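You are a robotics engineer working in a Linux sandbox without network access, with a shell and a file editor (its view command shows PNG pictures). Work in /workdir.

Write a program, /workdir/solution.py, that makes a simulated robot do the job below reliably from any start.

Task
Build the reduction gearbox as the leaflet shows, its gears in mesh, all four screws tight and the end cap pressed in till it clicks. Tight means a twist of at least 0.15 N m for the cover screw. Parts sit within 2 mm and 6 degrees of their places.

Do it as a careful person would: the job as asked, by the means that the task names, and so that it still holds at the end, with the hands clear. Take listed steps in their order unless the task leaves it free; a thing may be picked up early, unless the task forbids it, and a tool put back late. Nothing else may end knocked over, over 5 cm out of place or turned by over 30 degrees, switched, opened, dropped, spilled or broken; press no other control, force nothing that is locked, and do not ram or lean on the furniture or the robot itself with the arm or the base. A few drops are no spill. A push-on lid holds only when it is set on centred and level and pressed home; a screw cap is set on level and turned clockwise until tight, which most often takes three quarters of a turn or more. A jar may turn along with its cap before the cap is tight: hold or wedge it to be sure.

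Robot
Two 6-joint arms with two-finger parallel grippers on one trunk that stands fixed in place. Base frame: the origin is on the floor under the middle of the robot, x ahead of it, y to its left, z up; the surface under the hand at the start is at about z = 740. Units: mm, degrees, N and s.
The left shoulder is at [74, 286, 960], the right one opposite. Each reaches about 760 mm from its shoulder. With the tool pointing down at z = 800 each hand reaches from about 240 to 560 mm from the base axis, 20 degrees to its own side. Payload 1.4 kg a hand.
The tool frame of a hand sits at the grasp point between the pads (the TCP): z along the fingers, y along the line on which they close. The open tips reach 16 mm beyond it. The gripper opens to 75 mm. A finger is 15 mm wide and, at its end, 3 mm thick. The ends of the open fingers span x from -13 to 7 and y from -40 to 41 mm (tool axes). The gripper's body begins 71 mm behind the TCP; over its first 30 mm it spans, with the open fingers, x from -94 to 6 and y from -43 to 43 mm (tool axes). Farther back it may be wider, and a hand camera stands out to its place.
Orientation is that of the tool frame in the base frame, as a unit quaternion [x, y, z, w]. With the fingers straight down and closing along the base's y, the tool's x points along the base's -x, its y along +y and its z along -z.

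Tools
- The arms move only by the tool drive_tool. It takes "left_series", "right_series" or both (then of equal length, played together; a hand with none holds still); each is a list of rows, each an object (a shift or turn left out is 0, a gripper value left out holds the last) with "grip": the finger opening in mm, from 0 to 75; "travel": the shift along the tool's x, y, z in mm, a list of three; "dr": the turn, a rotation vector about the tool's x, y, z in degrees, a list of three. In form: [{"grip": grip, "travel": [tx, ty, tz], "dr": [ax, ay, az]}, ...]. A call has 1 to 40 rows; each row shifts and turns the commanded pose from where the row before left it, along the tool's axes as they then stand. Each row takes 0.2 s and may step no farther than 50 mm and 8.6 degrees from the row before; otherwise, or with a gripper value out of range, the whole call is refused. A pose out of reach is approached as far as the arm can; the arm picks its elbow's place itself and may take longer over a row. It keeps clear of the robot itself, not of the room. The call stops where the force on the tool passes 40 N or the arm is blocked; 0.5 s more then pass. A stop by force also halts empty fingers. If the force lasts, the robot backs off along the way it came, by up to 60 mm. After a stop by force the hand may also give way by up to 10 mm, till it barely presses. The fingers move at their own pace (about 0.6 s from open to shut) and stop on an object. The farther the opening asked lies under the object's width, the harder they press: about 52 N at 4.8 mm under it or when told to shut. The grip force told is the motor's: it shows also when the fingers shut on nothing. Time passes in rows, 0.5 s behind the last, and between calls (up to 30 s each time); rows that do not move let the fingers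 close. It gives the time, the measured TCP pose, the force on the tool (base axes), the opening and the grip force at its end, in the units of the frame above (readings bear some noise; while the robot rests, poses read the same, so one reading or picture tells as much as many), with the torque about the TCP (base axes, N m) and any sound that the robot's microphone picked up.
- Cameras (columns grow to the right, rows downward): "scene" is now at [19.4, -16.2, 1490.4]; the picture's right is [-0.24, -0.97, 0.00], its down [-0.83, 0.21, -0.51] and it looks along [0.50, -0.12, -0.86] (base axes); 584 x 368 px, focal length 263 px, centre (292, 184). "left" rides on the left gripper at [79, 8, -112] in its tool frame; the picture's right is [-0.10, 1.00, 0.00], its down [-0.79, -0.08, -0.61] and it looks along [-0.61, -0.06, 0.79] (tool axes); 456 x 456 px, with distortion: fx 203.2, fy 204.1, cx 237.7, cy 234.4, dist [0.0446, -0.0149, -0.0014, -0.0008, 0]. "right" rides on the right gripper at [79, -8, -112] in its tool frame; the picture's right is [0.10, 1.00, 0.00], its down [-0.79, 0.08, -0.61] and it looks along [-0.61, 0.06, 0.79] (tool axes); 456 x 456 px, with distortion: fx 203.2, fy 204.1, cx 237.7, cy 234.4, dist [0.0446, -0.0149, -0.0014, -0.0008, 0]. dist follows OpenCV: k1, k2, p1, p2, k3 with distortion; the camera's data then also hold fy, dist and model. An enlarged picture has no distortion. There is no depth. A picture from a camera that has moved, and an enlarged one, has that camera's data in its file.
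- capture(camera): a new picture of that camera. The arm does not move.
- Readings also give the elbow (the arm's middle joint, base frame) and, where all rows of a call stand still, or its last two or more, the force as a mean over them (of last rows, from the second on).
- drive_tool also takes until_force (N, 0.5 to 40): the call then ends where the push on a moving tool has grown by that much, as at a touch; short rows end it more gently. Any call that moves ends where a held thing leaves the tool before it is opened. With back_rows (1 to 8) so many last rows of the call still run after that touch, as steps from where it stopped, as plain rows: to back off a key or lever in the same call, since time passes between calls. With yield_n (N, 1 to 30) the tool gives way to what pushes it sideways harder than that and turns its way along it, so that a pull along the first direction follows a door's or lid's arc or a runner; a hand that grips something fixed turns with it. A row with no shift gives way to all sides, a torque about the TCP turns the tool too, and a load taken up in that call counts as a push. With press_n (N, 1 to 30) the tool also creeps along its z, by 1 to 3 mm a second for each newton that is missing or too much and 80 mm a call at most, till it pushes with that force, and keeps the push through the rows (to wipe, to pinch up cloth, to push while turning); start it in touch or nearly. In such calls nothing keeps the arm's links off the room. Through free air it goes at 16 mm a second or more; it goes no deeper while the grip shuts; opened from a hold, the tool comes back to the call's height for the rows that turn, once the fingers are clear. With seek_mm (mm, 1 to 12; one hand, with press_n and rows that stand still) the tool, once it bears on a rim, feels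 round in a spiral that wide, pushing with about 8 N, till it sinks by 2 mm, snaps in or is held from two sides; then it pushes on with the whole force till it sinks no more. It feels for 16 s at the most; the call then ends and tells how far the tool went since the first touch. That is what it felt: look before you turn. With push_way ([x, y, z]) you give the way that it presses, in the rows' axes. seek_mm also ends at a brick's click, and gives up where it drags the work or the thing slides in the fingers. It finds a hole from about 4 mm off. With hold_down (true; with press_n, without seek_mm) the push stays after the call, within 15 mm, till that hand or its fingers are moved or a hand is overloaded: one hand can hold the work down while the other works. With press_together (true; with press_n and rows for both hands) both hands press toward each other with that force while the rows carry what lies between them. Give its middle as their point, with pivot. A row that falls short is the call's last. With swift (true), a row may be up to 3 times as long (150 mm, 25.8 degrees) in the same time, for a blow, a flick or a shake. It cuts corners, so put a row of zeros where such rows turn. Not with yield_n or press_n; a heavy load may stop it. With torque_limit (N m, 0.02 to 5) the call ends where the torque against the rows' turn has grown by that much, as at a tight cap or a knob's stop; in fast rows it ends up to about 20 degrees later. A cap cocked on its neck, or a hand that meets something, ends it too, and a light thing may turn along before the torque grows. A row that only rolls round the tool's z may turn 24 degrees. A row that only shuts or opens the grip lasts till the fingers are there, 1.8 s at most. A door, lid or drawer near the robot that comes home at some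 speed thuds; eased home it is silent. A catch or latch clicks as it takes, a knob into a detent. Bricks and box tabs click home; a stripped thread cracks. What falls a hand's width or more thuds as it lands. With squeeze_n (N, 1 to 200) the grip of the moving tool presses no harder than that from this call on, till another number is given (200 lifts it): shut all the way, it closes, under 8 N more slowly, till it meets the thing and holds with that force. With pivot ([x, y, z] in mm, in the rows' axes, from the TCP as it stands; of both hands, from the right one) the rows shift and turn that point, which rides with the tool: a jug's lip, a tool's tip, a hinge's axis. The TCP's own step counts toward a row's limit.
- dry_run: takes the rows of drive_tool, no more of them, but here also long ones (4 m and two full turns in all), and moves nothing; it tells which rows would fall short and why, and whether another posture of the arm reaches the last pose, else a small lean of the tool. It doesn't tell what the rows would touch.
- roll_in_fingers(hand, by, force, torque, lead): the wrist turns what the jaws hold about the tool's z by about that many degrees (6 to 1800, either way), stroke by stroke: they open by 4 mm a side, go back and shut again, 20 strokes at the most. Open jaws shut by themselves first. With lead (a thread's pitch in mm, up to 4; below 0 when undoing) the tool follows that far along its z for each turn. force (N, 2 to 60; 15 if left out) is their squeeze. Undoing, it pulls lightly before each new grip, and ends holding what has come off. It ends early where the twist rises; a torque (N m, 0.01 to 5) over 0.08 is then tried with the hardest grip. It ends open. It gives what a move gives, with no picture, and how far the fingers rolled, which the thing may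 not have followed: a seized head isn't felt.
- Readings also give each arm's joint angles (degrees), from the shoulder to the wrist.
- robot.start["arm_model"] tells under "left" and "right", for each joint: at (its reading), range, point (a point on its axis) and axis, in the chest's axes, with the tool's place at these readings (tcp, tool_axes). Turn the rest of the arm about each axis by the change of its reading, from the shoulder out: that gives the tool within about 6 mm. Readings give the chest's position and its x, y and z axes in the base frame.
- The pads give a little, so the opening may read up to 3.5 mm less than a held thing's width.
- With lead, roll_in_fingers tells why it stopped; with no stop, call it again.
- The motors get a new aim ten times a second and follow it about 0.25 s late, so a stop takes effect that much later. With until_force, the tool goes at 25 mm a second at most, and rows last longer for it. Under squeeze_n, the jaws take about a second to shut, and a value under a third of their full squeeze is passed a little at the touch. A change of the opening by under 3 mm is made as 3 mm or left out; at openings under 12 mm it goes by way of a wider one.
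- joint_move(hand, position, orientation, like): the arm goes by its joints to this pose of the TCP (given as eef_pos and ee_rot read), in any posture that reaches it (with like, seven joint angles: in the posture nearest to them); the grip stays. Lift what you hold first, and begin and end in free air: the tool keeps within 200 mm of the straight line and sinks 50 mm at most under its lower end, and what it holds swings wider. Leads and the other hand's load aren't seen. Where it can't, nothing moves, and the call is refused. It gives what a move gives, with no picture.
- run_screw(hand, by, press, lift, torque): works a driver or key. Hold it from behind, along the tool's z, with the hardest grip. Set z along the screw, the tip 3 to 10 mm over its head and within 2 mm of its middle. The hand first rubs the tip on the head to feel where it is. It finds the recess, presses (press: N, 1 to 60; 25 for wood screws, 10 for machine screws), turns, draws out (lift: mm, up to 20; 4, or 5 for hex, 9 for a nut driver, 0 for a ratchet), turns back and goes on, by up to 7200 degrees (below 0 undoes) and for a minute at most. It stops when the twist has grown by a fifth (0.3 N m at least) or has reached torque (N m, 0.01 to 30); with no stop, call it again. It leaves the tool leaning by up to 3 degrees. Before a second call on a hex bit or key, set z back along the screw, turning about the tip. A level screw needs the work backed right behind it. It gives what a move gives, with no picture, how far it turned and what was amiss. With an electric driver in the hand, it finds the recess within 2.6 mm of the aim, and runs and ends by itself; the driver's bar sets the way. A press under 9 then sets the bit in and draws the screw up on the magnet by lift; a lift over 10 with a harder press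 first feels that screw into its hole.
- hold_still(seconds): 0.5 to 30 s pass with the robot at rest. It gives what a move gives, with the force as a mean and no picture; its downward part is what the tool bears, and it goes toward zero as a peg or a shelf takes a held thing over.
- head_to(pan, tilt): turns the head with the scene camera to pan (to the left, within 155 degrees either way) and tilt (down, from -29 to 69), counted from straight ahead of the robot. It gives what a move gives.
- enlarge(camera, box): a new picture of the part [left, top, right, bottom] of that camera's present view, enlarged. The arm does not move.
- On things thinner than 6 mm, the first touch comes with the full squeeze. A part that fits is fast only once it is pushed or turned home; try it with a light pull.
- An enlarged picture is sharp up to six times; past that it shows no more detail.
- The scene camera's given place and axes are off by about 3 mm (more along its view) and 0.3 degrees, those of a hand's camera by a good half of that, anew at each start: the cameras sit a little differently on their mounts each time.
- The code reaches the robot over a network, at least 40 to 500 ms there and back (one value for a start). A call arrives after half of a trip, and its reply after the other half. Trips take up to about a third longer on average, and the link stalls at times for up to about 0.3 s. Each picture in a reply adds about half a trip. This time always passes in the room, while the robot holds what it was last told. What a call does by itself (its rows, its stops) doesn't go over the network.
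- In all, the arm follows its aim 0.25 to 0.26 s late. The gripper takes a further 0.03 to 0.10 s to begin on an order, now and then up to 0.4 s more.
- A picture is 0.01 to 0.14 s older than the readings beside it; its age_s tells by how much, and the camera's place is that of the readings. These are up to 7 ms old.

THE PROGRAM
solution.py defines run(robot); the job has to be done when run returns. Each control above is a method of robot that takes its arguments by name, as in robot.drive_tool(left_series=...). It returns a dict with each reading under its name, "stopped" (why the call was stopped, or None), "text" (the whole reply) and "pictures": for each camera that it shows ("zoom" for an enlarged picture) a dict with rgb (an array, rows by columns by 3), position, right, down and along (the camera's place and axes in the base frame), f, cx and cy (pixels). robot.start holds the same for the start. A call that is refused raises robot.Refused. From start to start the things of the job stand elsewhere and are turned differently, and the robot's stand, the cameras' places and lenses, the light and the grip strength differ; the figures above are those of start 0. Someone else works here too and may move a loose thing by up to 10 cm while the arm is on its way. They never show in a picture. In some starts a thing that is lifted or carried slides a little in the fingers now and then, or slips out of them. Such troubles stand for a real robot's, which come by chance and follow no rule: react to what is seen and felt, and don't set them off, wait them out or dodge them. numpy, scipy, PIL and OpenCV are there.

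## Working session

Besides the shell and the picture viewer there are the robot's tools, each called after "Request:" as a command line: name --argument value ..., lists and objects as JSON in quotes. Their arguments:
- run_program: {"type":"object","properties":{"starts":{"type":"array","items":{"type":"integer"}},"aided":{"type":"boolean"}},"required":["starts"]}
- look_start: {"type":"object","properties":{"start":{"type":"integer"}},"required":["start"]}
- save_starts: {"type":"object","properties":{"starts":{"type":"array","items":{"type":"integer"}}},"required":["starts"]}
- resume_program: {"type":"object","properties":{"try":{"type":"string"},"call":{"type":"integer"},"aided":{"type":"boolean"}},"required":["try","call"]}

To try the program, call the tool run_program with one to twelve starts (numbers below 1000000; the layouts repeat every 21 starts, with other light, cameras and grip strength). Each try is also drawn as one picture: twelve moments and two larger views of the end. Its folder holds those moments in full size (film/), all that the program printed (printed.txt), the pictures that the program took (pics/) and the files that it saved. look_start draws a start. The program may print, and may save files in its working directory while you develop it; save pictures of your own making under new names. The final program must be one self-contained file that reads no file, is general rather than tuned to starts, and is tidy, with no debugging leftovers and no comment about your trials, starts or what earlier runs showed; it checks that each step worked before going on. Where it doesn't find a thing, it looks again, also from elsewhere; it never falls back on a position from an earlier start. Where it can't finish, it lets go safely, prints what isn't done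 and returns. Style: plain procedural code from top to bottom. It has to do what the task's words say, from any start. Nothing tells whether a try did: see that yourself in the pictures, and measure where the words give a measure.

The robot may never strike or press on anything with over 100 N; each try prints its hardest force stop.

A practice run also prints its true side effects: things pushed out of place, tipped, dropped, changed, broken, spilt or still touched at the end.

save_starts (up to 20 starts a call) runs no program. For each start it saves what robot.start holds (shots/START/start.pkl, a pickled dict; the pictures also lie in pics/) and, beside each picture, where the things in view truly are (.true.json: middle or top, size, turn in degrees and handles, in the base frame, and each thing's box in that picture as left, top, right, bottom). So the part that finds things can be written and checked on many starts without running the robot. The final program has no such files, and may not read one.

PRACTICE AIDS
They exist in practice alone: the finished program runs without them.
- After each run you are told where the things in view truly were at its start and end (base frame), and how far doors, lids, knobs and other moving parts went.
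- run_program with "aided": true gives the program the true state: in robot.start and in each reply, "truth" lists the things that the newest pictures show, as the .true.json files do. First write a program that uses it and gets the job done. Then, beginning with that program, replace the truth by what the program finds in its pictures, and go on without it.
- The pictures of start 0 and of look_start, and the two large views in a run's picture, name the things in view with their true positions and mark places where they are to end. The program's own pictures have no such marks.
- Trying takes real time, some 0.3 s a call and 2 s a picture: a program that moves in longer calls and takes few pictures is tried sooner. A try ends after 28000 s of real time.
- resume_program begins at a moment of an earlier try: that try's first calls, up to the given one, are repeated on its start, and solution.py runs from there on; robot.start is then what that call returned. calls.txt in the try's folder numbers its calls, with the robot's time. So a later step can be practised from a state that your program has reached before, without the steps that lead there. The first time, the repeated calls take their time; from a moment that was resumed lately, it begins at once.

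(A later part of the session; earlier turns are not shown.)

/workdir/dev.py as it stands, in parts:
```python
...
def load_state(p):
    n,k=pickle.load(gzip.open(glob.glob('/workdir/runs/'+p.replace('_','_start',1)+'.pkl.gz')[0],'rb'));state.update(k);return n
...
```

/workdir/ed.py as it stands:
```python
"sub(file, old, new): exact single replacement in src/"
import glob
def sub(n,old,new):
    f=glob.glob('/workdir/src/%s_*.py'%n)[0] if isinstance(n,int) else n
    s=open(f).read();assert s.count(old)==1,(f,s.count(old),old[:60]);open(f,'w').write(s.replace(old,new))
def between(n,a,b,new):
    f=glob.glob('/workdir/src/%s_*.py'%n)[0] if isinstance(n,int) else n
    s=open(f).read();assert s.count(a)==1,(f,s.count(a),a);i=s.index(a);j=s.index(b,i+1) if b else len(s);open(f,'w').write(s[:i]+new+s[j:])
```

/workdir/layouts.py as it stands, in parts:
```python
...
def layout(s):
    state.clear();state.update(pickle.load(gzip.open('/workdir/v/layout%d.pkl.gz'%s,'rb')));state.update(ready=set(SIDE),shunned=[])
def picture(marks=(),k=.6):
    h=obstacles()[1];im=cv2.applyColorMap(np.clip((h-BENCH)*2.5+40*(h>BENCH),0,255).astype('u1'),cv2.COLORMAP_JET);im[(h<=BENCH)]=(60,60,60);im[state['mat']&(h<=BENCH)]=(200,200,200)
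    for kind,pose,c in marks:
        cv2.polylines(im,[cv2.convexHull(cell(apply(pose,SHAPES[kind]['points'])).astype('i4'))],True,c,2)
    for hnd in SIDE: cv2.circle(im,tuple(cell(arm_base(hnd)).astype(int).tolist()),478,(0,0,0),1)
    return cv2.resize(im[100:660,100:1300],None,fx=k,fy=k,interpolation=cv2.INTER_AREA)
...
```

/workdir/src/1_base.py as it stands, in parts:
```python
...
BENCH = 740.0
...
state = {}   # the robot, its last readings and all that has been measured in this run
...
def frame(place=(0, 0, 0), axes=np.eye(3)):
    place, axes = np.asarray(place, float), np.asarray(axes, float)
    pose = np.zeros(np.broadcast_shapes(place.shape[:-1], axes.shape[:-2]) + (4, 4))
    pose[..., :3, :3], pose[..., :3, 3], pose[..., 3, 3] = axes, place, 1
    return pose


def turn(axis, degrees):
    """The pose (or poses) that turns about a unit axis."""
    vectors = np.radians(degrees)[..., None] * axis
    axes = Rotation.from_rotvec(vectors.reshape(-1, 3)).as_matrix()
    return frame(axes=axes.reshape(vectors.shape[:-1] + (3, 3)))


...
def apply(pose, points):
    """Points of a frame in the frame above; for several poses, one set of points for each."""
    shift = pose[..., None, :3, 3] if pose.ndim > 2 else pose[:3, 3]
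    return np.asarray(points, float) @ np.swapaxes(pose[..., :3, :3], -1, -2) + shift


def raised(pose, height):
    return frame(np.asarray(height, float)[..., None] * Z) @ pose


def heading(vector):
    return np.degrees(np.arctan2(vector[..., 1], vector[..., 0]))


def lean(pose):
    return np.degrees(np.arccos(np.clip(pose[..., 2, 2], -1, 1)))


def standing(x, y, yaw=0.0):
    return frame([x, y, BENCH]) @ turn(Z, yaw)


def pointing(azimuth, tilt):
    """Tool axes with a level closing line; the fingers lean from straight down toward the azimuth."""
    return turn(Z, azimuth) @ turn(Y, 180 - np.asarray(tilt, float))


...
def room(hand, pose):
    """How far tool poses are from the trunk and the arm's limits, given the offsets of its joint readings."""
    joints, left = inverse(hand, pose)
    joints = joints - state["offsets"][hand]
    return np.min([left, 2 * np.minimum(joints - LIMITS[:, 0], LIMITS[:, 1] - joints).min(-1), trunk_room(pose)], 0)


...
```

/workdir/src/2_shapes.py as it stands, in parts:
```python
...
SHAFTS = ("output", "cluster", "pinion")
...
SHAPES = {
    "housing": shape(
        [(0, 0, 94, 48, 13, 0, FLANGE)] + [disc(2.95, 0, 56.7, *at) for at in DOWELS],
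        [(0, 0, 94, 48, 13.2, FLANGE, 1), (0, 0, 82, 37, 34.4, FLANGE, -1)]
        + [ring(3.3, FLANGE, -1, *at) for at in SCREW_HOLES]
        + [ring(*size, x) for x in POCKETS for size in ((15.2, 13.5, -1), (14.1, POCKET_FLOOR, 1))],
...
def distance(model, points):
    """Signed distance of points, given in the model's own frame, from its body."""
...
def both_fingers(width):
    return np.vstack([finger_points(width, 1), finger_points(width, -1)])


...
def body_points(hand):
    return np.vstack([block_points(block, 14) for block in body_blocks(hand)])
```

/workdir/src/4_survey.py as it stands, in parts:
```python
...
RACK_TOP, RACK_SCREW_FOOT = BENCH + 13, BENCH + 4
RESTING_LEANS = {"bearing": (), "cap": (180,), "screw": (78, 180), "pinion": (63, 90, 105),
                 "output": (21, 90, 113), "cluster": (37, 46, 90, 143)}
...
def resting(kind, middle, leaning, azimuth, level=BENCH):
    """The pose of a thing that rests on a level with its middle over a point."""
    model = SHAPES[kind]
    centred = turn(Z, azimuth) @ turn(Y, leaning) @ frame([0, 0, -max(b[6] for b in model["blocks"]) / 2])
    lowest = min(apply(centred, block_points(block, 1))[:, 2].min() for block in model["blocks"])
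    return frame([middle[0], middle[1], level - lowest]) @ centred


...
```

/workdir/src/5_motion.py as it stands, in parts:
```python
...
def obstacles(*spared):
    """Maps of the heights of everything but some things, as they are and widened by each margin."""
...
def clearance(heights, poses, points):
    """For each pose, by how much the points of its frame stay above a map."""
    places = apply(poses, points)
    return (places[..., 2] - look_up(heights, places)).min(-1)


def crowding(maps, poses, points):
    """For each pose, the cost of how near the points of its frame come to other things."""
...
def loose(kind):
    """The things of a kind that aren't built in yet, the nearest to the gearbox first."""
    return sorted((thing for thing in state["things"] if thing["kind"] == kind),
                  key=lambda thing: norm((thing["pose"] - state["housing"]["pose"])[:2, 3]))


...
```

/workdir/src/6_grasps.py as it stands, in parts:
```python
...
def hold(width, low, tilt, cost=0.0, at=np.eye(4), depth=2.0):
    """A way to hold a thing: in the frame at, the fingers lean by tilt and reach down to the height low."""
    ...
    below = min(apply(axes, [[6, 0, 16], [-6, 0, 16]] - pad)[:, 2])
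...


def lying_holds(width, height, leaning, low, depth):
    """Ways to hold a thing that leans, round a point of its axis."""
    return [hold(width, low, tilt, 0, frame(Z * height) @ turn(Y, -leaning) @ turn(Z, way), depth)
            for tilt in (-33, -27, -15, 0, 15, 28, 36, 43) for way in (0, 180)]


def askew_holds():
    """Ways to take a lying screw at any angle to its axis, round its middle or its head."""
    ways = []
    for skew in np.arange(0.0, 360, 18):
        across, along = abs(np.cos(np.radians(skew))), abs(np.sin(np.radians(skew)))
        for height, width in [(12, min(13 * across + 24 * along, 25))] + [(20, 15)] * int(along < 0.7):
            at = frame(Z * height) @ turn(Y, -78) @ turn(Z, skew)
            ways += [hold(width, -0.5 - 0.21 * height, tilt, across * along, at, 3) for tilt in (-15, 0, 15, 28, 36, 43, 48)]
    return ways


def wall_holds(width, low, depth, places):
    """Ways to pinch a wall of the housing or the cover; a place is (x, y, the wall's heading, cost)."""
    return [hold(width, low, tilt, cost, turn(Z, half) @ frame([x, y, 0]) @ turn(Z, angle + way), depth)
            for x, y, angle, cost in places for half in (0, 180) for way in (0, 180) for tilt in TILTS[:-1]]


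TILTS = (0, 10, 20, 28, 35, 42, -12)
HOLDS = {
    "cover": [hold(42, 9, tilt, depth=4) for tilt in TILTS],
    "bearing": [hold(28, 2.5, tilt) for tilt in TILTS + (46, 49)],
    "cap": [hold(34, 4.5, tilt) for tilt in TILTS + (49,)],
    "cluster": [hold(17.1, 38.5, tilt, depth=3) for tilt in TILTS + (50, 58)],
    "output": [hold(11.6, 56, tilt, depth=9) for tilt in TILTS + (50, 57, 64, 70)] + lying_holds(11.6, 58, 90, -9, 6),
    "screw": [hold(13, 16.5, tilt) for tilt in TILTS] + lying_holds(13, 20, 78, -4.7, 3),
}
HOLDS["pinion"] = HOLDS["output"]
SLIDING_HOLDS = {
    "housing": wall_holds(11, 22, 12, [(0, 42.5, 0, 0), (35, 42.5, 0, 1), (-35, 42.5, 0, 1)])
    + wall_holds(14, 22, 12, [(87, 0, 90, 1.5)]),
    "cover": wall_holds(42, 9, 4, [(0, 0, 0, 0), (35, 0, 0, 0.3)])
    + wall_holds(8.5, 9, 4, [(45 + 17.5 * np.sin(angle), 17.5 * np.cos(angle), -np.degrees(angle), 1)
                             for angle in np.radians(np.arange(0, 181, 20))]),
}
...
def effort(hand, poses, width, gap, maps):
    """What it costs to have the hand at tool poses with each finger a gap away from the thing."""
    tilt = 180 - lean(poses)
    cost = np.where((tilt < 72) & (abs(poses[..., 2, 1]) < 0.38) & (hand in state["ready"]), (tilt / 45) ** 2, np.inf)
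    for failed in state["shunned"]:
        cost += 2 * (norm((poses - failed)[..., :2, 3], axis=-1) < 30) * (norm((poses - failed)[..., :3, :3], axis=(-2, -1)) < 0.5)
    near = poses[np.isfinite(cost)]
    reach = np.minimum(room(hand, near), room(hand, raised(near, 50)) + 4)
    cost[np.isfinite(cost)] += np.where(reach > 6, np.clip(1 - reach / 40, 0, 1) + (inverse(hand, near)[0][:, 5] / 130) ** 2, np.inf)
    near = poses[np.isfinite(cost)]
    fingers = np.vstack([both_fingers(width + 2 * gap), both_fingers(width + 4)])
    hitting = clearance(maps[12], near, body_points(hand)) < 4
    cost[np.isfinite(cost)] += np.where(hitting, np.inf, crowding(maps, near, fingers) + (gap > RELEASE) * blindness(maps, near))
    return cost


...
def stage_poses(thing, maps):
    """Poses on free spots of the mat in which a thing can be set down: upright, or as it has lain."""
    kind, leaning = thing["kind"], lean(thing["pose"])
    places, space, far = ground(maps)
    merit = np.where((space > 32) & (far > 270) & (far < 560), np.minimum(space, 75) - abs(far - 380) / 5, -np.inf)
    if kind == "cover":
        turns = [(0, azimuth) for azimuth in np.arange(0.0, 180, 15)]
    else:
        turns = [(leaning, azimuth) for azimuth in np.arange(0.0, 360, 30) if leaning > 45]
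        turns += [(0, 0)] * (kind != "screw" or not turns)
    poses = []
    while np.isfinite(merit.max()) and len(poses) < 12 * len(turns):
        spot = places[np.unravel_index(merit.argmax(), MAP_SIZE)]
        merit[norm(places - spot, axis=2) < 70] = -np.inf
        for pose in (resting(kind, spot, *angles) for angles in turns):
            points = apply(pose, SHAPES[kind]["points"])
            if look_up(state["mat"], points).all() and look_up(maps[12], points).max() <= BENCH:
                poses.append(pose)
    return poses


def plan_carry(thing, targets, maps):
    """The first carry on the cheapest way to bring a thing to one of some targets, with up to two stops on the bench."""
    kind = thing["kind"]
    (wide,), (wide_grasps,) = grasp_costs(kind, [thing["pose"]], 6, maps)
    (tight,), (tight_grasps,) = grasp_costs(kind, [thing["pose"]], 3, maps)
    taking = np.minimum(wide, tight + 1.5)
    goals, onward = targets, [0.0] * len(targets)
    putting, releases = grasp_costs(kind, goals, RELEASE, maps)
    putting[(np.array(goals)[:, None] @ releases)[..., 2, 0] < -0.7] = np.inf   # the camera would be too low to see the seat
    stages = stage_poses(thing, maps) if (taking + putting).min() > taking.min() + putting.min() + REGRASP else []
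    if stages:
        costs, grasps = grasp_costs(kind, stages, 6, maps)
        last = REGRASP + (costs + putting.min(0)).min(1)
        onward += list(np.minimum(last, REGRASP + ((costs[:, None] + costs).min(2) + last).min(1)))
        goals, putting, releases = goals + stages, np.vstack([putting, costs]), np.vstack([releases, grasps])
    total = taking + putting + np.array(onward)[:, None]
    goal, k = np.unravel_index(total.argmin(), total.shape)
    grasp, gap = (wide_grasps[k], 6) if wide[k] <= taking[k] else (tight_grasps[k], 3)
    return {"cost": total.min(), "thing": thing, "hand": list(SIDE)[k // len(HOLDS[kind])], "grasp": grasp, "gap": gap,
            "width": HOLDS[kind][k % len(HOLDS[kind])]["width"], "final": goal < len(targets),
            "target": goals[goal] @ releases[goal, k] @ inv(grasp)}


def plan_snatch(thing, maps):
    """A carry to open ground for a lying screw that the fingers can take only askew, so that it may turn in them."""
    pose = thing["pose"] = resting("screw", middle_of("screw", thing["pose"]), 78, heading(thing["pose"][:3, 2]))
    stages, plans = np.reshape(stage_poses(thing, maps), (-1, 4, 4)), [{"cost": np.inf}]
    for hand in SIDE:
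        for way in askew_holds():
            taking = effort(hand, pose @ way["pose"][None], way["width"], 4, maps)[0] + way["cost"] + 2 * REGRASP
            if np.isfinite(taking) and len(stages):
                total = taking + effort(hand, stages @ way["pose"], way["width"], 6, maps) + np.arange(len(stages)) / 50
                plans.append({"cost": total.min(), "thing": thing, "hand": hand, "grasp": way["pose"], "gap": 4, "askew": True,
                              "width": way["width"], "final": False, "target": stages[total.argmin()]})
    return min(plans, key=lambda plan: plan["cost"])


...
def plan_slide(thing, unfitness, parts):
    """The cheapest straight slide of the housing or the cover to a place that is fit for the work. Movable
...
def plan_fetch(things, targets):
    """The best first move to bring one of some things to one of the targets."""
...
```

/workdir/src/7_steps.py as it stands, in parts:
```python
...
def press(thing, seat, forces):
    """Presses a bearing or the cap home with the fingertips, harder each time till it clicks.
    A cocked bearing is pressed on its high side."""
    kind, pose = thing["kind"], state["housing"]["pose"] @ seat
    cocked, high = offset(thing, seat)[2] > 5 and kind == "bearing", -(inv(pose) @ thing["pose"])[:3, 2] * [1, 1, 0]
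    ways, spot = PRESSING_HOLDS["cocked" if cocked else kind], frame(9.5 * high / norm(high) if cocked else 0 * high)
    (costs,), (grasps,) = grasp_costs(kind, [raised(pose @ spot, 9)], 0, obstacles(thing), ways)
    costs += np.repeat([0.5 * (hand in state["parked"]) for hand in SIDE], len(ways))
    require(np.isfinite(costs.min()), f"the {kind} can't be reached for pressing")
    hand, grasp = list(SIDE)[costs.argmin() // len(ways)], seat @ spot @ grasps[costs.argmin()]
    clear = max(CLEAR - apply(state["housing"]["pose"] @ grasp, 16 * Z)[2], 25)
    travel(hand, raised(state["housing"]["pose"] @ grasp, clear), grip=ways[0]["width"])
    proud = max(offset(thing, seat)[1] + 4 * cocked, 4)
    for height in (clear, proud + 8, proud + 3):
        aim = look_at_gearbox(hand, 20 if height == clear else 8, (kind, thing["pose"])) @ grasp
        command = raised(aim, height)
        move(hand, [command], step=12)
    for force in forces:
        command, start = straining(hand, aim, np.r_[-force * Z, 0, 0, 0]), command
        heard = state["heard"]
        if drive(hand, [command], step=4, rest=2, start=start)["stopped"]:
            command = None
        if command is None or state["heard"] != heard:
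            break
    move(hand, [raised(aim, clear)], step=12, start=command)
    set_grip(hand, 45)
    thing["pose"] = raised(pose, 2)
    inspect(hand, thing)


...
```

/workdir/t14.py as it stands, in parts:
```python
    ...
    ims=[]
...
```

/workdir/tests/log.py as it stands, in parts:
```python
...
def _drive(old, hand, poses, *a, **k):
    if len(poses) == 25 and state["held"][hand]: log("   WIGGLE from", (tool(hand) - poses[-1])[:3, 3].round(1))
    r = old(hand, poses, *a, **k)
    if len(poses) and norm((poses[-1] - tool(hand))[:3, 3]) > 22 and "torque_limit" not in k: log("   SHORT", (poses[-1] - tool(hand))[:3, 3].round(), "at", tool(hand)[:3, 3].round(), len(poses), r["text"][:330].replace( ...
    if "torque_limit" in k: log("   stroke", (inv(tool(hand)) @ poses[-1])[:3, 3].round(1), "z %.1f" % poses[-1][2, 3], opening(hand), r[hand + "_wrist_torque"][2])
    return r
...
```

```bash
cd /workdir && sed -i 's/> 22 and "torque_limit" not in k: log/> 22 and "torque_limit" not in k and "start" not in k: log/; s/, len(poses), r\["text"\]\[:330\].replace("\\n", " "))/, len(poses))/' tests/log.py; awk '/STEP 5/,0' runs/042_start126/log.txt | grep -v SHORT | cut -c1-250 | head -22; echo; awk '/STEP 2/,0' runs/042_start129/log.txt | cut -c1-200 | head -36; echo;  awk '/STEP 7/,0' runs/042_start141/log.txt | cut -c1-250 | head -16
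```

```text
[185 359s] ==== STEP 5 cluster
[185 359s]  plan cluster [ 651. -120.  740.] lean 0 right cost 1.75 final w 17.1 gap 6 tilts 42 42 0.2s
[185 359s]  PICK cluster right
[188 374s]    look r cluster q 0.90 [ 1.1 -0.8 -0.  -0.3 -0.   0. ]
[190 375s]    look r cluster q 0.77 [ 1.   0.5  0.8  0.  -0.3 -0. ]
[192 378s]   picked 16.1 51.6 [0.7 0.  0.3 0.  0.  0.1]
[193 380s] STOP stopped in row 4 (right hand): the held thing left the tool; the commanded pose is now the
[193 380s] TROUBLE stopped in row 4 (right hand): the held thing left the tool; the commanded pose is now the measured one < ['require', 'move', 'travel', 'insert', 'install', 'f']
[201 388s]  SURVEY 16s yaw 86.3 hou[424 -45] cov[ 616 -387] bea[683 155] bea[461 191] bea[ 382 -558] clu[ 648 -106]L48 cap[ 388 -247] pin[357 191] scr[ 600 -549]L78 scr[ 504 -381]L79 scr[ 472 -309]L79 scr[ 386 -427]L78
[201 388s]  plan cluster [ 644. -127.  746.] lean 48 left cost inf final w 17.1 gap 6 tilts -48 0 0.2s
[201 388s] TROUBLE the cluster can't be grasped where it lies < ['require', 'fetch', 'install', 'f', 'persist', 'run']
[207 388s]  SURVEY 15s yaw 86.3 hou[424 -45] cov[ 616 -387] bea[683 155] bea[461 191] bea[ 382 -558] clu[ 648 -106]L48 cap[ 388 -247] pin[357 191] scr[ 600 -549]L78 scr[ 504 -381]L79 scr[ 472 -309]L79 scr[ 386 -427]L78
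[207 388s]  plan cluster [ 644. -127.  746.] lean 48 left cost inf final w 17.1 gap 6 tilts -48 0 0.3s
[207 388s] TROUBLE the cluster can't be grasped where it lies < ['require', 'fetch', 'install', 'f', 'persist', 'run']
[213 388s]  SURVEY 16s yaw 86.3 hou[424 -45] cov[ 616 -387] bea[683 155] bea[461 191] bea[ 382 -558] clu[ 648 -106]L48 cap[ 388 -247] pin[357 191] scr[ 600 -550]L78 scr[ 504 -381]L79 scr[ 386 -426]L78 scr[ 472 -309]L79
[213 388s]  plan cluster [ 644. -127.  746.] lean 48 left cost inf final w 17.1 gap 6 tilts -48 0 0.2s
[213 388s] TROUBLE the cluster can't be grasped where it lies < ['require', 'fetch', 'install', 'f', 'persist', 'run']
[219 388s]  SURVEY 17s yaw 86.3 hou[424 -45] cov[ 616 -387] bea[683 155] bea[461 191] bea[ 382 -558] clu[ 648 -106]L48 cap[ 388 -247] pin[357 191] scr[ 600 -549]L78 scr[ 504 -381]L79 scr[ 472 -309]L79 scr[ 386 -427]L78
[219 388s]  plan cluster [ 644. -127.  746.] lean 48 left cost inf final w 17.1 gap 6 tilts -48 0 0.3s
[219 388s] TROUBLE the cluster can't be grasped where it lies < ['require', 'fetch', 'install', 'f', 'persist', 'run']
[225 388s]  SURVEY 16s yaw 86.3 hou[424 -45] cov[ 616 -387] bea[683 155] bea[461 191] bea[ 382 -558] clu[ 648 -106]L48 cap[ 388 -247] pin[357 191] scr[ 600 -549]L78 scr[ 504 -381]L79 scr[ 472 -309]L79 scr[ 386 -427]L78
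[225 388s]  plan cluster [ 644. -127.  746.] lean 48 left cost inf final w 17.1 gap 6 tilts -48 0 0.2s

[48 103s] ==== STEP 2 bearing
[48 103s]  plan bearing [602. -16. 740.] lean 0 right cost 1.89 final w 28 gap 6 tilts 35 35 0.2s
[48 103s]  PICK bearing right
[50 108s]    look r bearing q 0.99 [ 1.6  1.6  1.   0.1 -0.1 -0. ]
[52 110s]    look r bearing q 0.98 [ 1.3 -2.  -0.2  0.1  0.1 -0. ]
[54 113s]   picked 26.6 60.0 [ 0.4  0.   1.4 -0.1 -0.4  0.1]
[56 116s]    look r bearing q 0.84 [ 0.8  0.3  0.2 -0.  -0.   0. ]
[57 116s]    look r gearbox q 0.89 [ 0.  -1.   0.7 -0.4 -0.2 -0.1]
[58 116s]    look r gearbox q 0.86 [ 0.2 -0.1  0.8 -0.3 -0.2 -0.1]
[58 116s]   aligned 62 [ 1.64  1.29 59.31] lean 0.7
[59 116s]    look r gearbox q 0.87 [ 0.1 -0.3  0.8 -0.3 -0.2  0. ]
[61 120s]    look r gearbox q 0.68 [-0.7 -1.1  0.  -0.3 -0.4  0.7]
[63 122s]    look r gearbox q 0.65 [-0.5 -1.2  0.2 -0.2 -0.5 -0. ]
[65 124s]    look r gearbox q 0.68 [ 0.7 -0.   0.2 -0.4 -0.3 -0.3]
[65 124s]   aligned 10 [ 0.06 -0.23  9.8 ] lean 0.2
[66 126s]   sink 4.5 ok [2.42 1.75 5.87] lean 0.5 [-0.8, 0.0, 2.5]
[66 126s]   let go 26.6
[69 129s]    look r gearbox q 0.90 [ 1.8  0.9  1.1 -0.4 -0.2 -0.5]
[70 129s]    look r bearing q 0.67 [ 0.   2.7 -3.7 20.  -1.7  0. ]
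[70 129s]   INSPECT bearing [ 3.96 -3.81  9.  ] lean 21.0
[70 129s] TROUBLE the bearing has missed its seat < ['require', 'install', 'f', 'persist', 'run', 'run']
[77 136s]  SURVEY 12s yaw 86.7 bea[471 -64]L21 hou[467 -66] cov[ 584 -298] bea[622 142] bea[417 323] bea[644  67] bea[423 131] clu[455 244] out[334 148] cap[ 344 -224] pin[362 319] scr[ 364 -105]L77 s
[77 136s]  plan bearing [471. -62. 749.] lean 21 left cost inf final w 28 gap 6 tilts 2 0 0.4s
[77 136s] TROUBLE the bearing can't be grasped where it lies < ['require', 'fetch', 'install', 'f', 'persist', 'run']
[83 136s]  SURVEY 13s yaw 86.7 bea[471 -64]L21 hou[467 -66] cov[ 584 -298] bea[622 142] bea[417 323] bea[644  67] bea[423 131] clu[455 244] out[334 148] cap[ 344 -224] pin[362 319] scr[ 364 -105]L77 s
[83 136s]  plan bearing [471. -62. 749.] lean 21 left cost inf final w 28 gap 6 tilts 2 0 0.2s
[83 136s] TROUBLE the bearing can't be grasped where it lies < ['require', 'fetch', 'install', 'f', 'persist', 'run']
[89 136s]  SURVEY 14s yaw 86.7 bea[471 -64]L21 hou[467 -66] cov[ 584 -298] bea[622 142] bea[417 323] bea[644  67] bea[423 131] clu[455 244] out[334 148] cap[ 344 -224] pin[362 319] scr[ 364 -105]L77 s
[89 136s]  plan bearing [471. -62. 749.] lean 21 left cost inf final w 28 gap 6 tilts 2 0 0.4s
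[89 136s] TROUBLE the bearing can't be grasped where it lies < ['require', 'fetch', 'install', 'f', 'persist', 'run']
[95 136s]  SURVEY 15s yaw 86.7 bea[471 -64]L21 hou[467 -66] cov[ 584 -297] bea[622 142] bea[417 323] bea[644  67] bea[423 131] clu[455 244] out[334 148] cap[ 344 -224] pin[362 319] scr[ 364 -105]L77 s
[95 136s]  plan bearing [471. -62. 749.] lean 21 left cost inf final w 28 gap 6 tilts 2 0 0.4s
[95 136s] TROUBLE the bearing can't be grasped where it lies < ['require', 'fetch', 'install', 'f', 'persist', 'run']
[101 136s]  SURVEY 14s yaw 86.7 bea[471 -64]L21 hou[467 -66] cov[ 584 -298] bea[622 142] bea[417 323] bea[644  67] bea[423 131] clu[455 244] out[334 148] cap[ 344 -224] pin[362 319] scr[ 364 -105]L77 
[101 136s]  plan bearing [471. -62. 749.] lean 21 left cost inf final w 28 gap 6 tilts 2 0 0.2s
[101 136s] TROUBLE the bearing can't be grasped where it lies < ['require', 'fetch', 'install', 'f', 'persist', 'run']

[272 526s] ==== STEP 7 cover
[272 526s]  SLIDE plan none
[274 540s]    look s gearbox q 0.98 [ 3.1 -1.4 -0.1  0.  -0.  -0.3]
[274 540s]  plan cover [ 710. -429.  740.] lean 0 left cost inf final w 42 gap 6 tilts 0 0 0.2s
[274 540s] TROUBLE the cover can't be grasped where it lies < ['require', 'fetch', 'install', 'f', 'persist', 'run']
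[280 540s]  SURVEY 15s yaw 85.7 hou[448 -66] cov[ 710 -429] bea[702 126] bea[525 297] bea[413 138] cap[ 590 -286] scr[ 459 -320] scr[ 481 -489]L79 scr[ 742 -232]L79 scr[ 474 -371]L79
[280 540s]  SLIDE plan none
[281 540s]    look s gearbox q 0.99 [ 0.  -0.2  0.   0.  -0.   0. ]
[281 540s]  plan cover [ 710. -429.  740.] lean 0 left cost inf final w 42 gap 6 tilts 0 0 0.3s
[281 540s] TROUBLE the cover can't be grasped where it lies < ['require', 'fetch', 'install', 'f', 'persist', 'run']
[287 540s]  SURVEY 13s yaw 85.7 hou[448 -66] cov[ 710 -429] bea[701 126] bea[525 297] bea[413 138] cap[ 590 -286] scr[ 459 -320] scr[ 481 -490]L79 scr[ 742 -232]L79 scr[ 474 -371]L79
[287 540s]  SLIDE plan none
[288 540s]    look s gearbox q 0.99 [ 0.  -0.2  0.   0.1 -0.   0. ]
[288 540s]  plan cover [ 710. -429.  740.] lean 0 left cost inf final w 42 gap 6 tilts 0 0 0.2s
[288 540s] TROUBLE the cover can't be grasped where it lies < ['require', 'fetch', 'install', 'f', 'persist', 'run']
[294 540s]  SURVEY 16s yaw 85.7 hou[448 -66] cov[ 710 -429] bea[702 126] bea[525 297] bea[413 138] cap[ 590 -286] scr[ 459 -320] scr[ 481 -490]L79 scr[ 742 -232]L79 scr[ 474 -371]L79
```

```bash
cd /workdir && cat > t65.py <<'EOF'
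from layouts import *
load_state('042_141/step7')
cov=loose('cover')[0];print(cov['pose'][:3,3],heading(cov['pose'][:3,0]),state['offsets'])
mov=[t for t in state['things'] if not SHAPES[t['kind']]['hollows']]
maps=obstacles(cov,*mov)
for hand in ['right']:
    R=[]
    for way in SLIDING_HOLDS['cover']:
        p=cov['pose']@way['pose'][None];e=effort(hand,p,way['width'],6,maps)[0]
        r=min(room(hand,p)[0],room(hand,raised(p,50))[0]+4)
        if r>0: R.append((round(e,1),round(r),way['width'],p[0,:2,3].round(),round(180-lean(p[0])),round(heading(p[0,:3,2])),round(clearance(maps[12],p,body_points(hand))[0]),crowding(maps,p,both_fingers(way['width']+12))[0]))
    for r in R: print(r)
cv2.imwrite('v/a.png',picture(k=1))
EOF
python t65.py; python t54.py 042_141 7 280 >/dev/null; python - <<'EOF'
import cv2
im=cv2.imread('/workdir/v/a.png');cv2.imwrite('/workdir/v/a.png',cv2.resize(im[60:620,750:1400],None,fx=1.5,fy=1.5))
EOF
```

```text
[ 709.63 -429.36  740.  ] 4.970860943748393 {'left': array([-0.01,  0.38, -0.07,  0.18,  2.82, -2.49]), 'right': array([ 1.7 ,  0.25, -0.44, -1.58,  1.89,  2.83])}
(np.float64(inf), 2, 42, array([ 704., -430.]), 42, 5, -80, np.float64(0.0))
(np.float64(inf), 2, 42, array([ 704., -430.]), 42, 5, -80, np.float64(0.0))
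(np.float64(inf), 7, 42, array([ 670., -433.]), 35, 5, -62, np.float64(0.0))
(np.float64(inf), 35, 42, array([ 669., -433.]), 42, 5, -80, np.float64(0.0))
(np.float64(inf), 10, 8.5, array([ 662., -451.]), 35, 5, -57, np.float64(0.0))
(np.float64(inf), 38, 8.5, array([ 661., -451.]), 42, 5, -74, np.float64(0.0))
(np.float64(inf), 21, 8.5, array([ 656., -449.]), 35, -15, -62, np.float64(0.0))
(np.float64(inf), 51, 8.5, array([ 655., -449.]), 42, -15, -80, np.float64(0.0))
(np.float64(inf), 20, 8.5, array([ 651., -445.]), 35, -35, -58, np.float64(0.0))
(np.float64(inf), 48, 8.5, array([ 650., -444.]), 42, -35, -66, np.float64(0.0))
(np.float64(inf), 4, 8.5, array([ 648., -440.]), 35, -55, 52, np.float64(0.0))
(np.float64(inf), 26, 8.5, array([ 647., -439.]), 42, -55, -19, np.float64(0.0))
(np.float64(inf), 10, 8.5, array([ 653., -419.]), 35, 25, -49, np.float64(0.0))
(np.float64(inf), 34, 8.5, array([ 652., -420.]), 42, 25, -65, np.float64(0.0))
(np.float64(inf), 22, 8.5, array([ 659., -416.]), 35, 5, -62, np.float64(0.0))
(np.float64(inf), 50, 8.5, array([ 658., -416.]), 42, 5, -80, np.float64(0.0))
```

View /workdir/v/a.png

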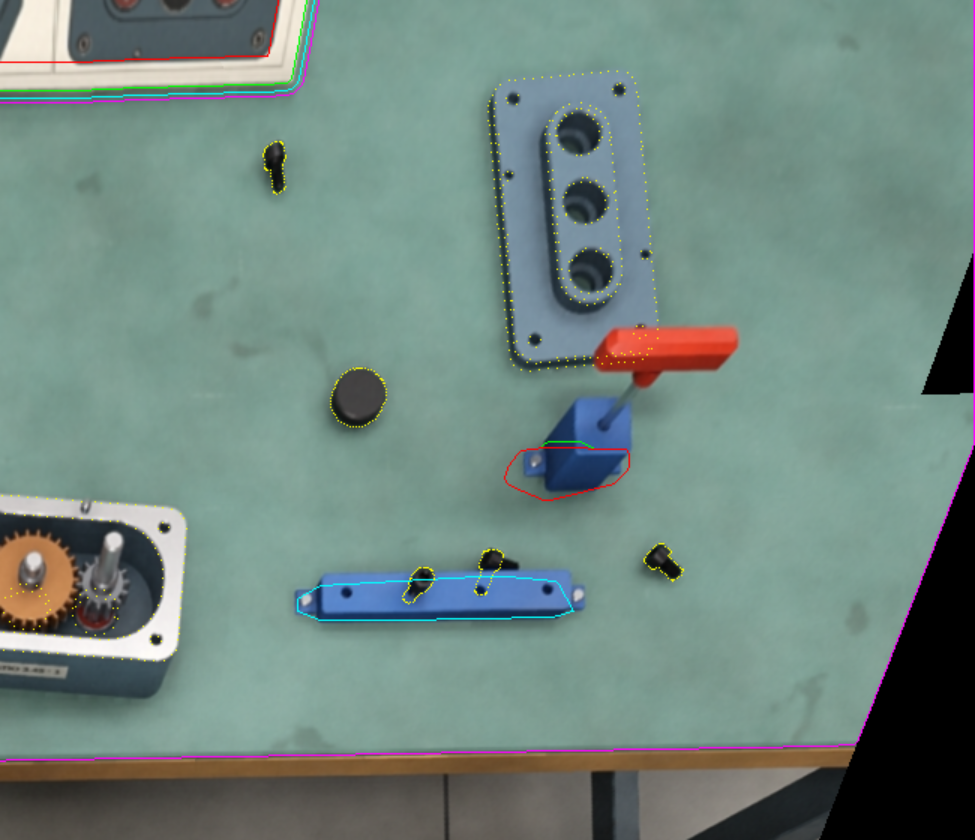

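```bash
cd /workdir && cat > p3.py <<'EOF'
from ed import *
sub(6,'for way in (0, 180) for tilt in TILTS[:-1]]','for way in (0, 180)\n            for tilt in (0, 10, 20, 28, 35, 39, 43, 47)]')
sub(6,'np.radians(np.arange(0, 181, 20))','np.radians(np.arange(0, 181, 15))')
EOF
python p3.py; cat > t65.py <<'EOF'
from layouts import *
load_state('042_141/step7')
cov=loose('cover')[0];P=cov['pose']
mov=[t for t in state['things'] if not SHAPES[t['kind']]['hollows']]
for dx,dy,a in ((0,0,0),(10,0,0),(20,-10,0),(0,-20,10),(30,0,0),(0,0,40),(0,0,90)):
    cov['pose']=frame([dx,dy,0])@P@turn(Z,a);t=time.time();p=plan_slide(cov,lifting_cost,mov)
    print(dx,dy,a,'%.1f'%p['cost'],*((p['path'][-1][:2,3].round(),heading(p['path'][-1][:3,0]).round(),p['width'],(180-lean(p['grasp'])).round(),[t['kind'] for t in p['in way']]) if 'path' in p else ()),'%.0fs'%(time.time()-t))
EOF
cat > t66.py <<'EOF'
"coverage of dropped shafts"
from layouts import *
layout(18);H=state['housing'];H['pose']=standing(440,-40,90);state['things']=[H];state['fixtures'][:]=np.where(state['mat'],BENCH,state['fixtures'])
for kind in sys.argv[1:]:
  for ln in RESTING_LEANS[kind]:
    o='%s %d:'%(kind,ln)
    for at in ((340,170),(480,300),(560,120),(640,-100),(700,230)):
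        o+=' |'
        for az in range(0,360,45):
            t={'kind':kind,'pose':resting(kind,at,ln,az)};state['things']=[H,t]
            c=plan_fetch([t],[H['pose']@frame([0,0,6.6])])['cost'];o+=' %2.0f'%c if c<99 else '  -'
    print(o,flush=True)
EOF
python t65.py > v/o1.txt & timeout 560 python t66.py cluster output pinion; wait; cat v/o1.txt
```

```text
cluster 37: |  0  0  1  1  1  1  0  0 |  1  0  1  1  1  1  1  0 |  4  1  1  1  1  1  1  4 |  -  -  5  2  1  1  -  - |  -  -  -  2  2  2  -  -
cluster 46: |  1  1  1  1  2  1  1  1 |  1  1  1  1  1  1  1  1 |  -  2  1  1  1  1  2  4 |  -  -  -  2  1  1  -  - |  -  -  -  2  2  3  -  -
cluster 90: |  5  3  2  -  -  3  -  - |  -  -  2  -  -  -  2  - |  -  -  3  -  -  -  -  - |  -  -  -  5  -  -  -  - |  -  -  -  -  -  -  -  -
cluster 143: |  -  -  -  -  -  -  -  - |  -  -  -  -  -  -  -  - |  -  -  -  -  -  -  -  - |  -  -  -  -  -  -  -  - |  -  -  -  -  -  -  -  -
output 21: |  0  0  1  1  1  1  0  0 |  0  0  0  1  1  1  0  0 |  1  1  1  1  1  1  1  1 |  5  5  2  1  1  1  2  5 |  6  5  2  2  2  2  5  5
output 90: |  5  4  3  3  5  3  4  5 |  6  5  4  3  3  3  4  5 |  7  6  3  3  3  3  5  7 |  -  -  -  5  4  4  -  - |  - 10  -  3  3  3  -  -
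output 113: |  -  -  -  -  -  -  -  - |  -  -  -  -  -  -  -  - |  -  -  -  -  -  -  -  - |  -  -  -  -  -  -  -  - |  -  -  -  -  -  -  -  -
pinion 63: |  1  1  1  2  2  2  1  1 |  3  3  1  2  2  2  1  3 |  4  4  1  2  2  2  3  4 |  -  -  -  2  -  2  -  - |  -  6  -  2  2  2  -  -
pinion 90: |  5  4  3  3  5  3  4  5 |  6  5  4  3  3  3  4  5 |  7  6  3  3  3  5  5  7 |  -  -  -  5  -  4  -  - |  - 10  -  3  3  3  -  -
pinion 105: |  -  -  -  -  -  -  -  - |  -  -  -  -  -  -  -  - |  -  -  -  -  -  -  -  - |  -  -  -  -  -  -  -  - |  -  -  -  -  -  -  -  -
0 0 0 11.6 [ 650. -309.] 5.0 8.5 47.0 ['cap'] 4s
10 0 0 9.7 [ 700. -369.] -10.0 8.5 43.0 [] 5s
20 -10 0 10.8 [ 670. -359.] -10.0 8.5 47.0 ['cap'] 4s
0 -20 10 10.8 [ 610. -569.] 15.0 8.5 43.0 [] 4s
30 0 0 8.4 [ 680. -409.] -25.0 8.5 43.0 [] 4s
0 0 40 11.5 [ 610. -529.] 30.0 8.5 43.0 [] 4s
0 0 90 10.2 [ 610. -309.] 140.0 8.5 47.0 ['cap'] 4s
```

```bash
cd /workdir && cat > p4.py <<'EOF'
from ed import *
between(6,'def lying_holds(','def askew_holds','''def tumbled_holds(kind, *sites):
    """Ways to hold a shaft that has fallen over, from any side at some sites of (height, width, cost)."""
    ways = [{"pose": frame(height * Z) @ pointing(0, angle) @ frame(-10 * Z), "width": width, "cost": cost}
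            for height, width, cost in sites for angle in range(-180, 180, 6)]
    return [way for way in ways if distance(SHAPES[kind], apply(way["pose"], both_fingers(way["width"] + 3))).min() > 1]


def lying_holds():
    """Ways to take a lying screw square by its head."""
    return [hold(13, -4.7, tilt, 0, frame(20 * Z) @ turn(Y, -78) @ turn(Z, way), 3)
            for tilt in (-33, -27, -15, 0, 15, 28, 36, 43) for way in (0, 180)]


''')
sub(6,' + lying_holds(11.6, 58, 90, -9, 6),',',')
sub(6,'lying_holds(13, 20, 78, -4.7, 3)','lying_holds()')
sub(6,'''HOLDS["pinion"] = HOLDS["output"]
''','''HOLDS["pinion"] = HOLDS["output"]
TUMBLED_HOLDS = {"output": tumbled_holds("output", (60, 11.6, 0.5), (15, 62, 3)),
                 "pinion": tumbled_holds("pinion", (60, 11.6, 0.5), (30.5, 35, 3)),
                 "cluster": tumbled_holds("cluster", (30.5, 62, 3))}
''')
sub(6,'''    tilt = 180 - lean(poses)
    cost = np.where((tilt < 72) & (abs(poses[..., 2, 1]) < 0.38) & (hand in state["ready"]), (tilt / 45) ** 2, np.inf)
''','''    tilt, slant = 180 - lean(poses), abs(poses[..., 2, 1])
    cost = np.where((tilt < 72) & (slant < 0.65) & (hand in state["ready"]), (tilt / 45) ** 2 + 4 * slant ** 2, np.inf)
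''')
sub(6,'''        turns = [(leaning, azimuth) for azimuth in np.arange(0.0, 360, 30) if leaning > 45]
''','''        leans = [leaning] * int(leaning > 30) + [*RESTING_LEANS[kind][:1]] * int(kind in SHAFTS and leaning > 95)
        turns = [(angle, azimuth) for angle in leans for azimuth in np.arange(0.0, 360, 30)]
''')
sub(6,'''upright, or as it has lain."""''','''upright or as it has lain, and a shaft
    that lies head down also halfway up."""''')
sub(4,'"pinion": (63, 90, 105)','"pinion": (90, 63, 105)')
s=open('src/6_grasps.py').read()
a=s.index('def plan_carry');b=s.index('def plan_snatch')
t=s[a:b]
t=t.replace('''    kind = thing["kind"]
''','''    kind = thing["kind"]
    ways = HOLDS[kind] + (TUMBLED_HOLDS.get(kind, []) if lean(thing["pose"]) > 30 else [])
''').replace(', 6, maps)',', 6, maps, ways)').replace(', 3, maps)',', 3, maps, ways)').replace('RELEASE, maps)','RELEASE, maps, ways)').replace('len(HOLDS[kind])','len(ways)').replace('HOLDS[kind][k %','ways[k %')
open('src/6_grasps.py','w').write(s[:a]+t+s[b:])
EOF
python p4.py; sed -i 's/for az in range(0,360,45)/for az in range(0,360,60)/; s/((340,170),(480,300),(560,120),(640,-100),(700,230))/((480,300),(640,-100))/; s/print(o,flush=True)/print(o,"%.0fs"%time.process_time(),flush=True)/' t66.py; timeout 560 python t66.py cluster > v/o1.txt & timeout 560 python t66.py output pinion; wait; cat v/o1.txt
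```

```text
output 21: |  0  0  1  1  1  0 |  5  5  2  1  2  5 6s
output 90: |  6  5  3  3  3  5 |  9 10  4  5  3 10 69s
output 113: |  8  6  6  5  6  6 | 11  -  6  -  6 13 241s
pinion 90: |  6  5  3  3  3  5 |  -  -  4  -  4 12 312s
pinion 63: |  3  2  2  2  2  2 |  -  7  3  2  2  9 363s
pinion 105: |  6  6  6  6  6  6 |  - 16  -  -  - 11 475s
cluster 37: |  1  1  1  1  1  1 |  - 13  3  1  2 13 31s
cluster 46: |  1  1  1  1  1  1 |  - 14  3  1  2  - 52s
cluster 90: |  8  5  3  8  3  5 |  -  -  6  -  -  - 81s
cluster 143: |  -  -  -  -  -  - |  -  -  -  -  -  - 178s
```

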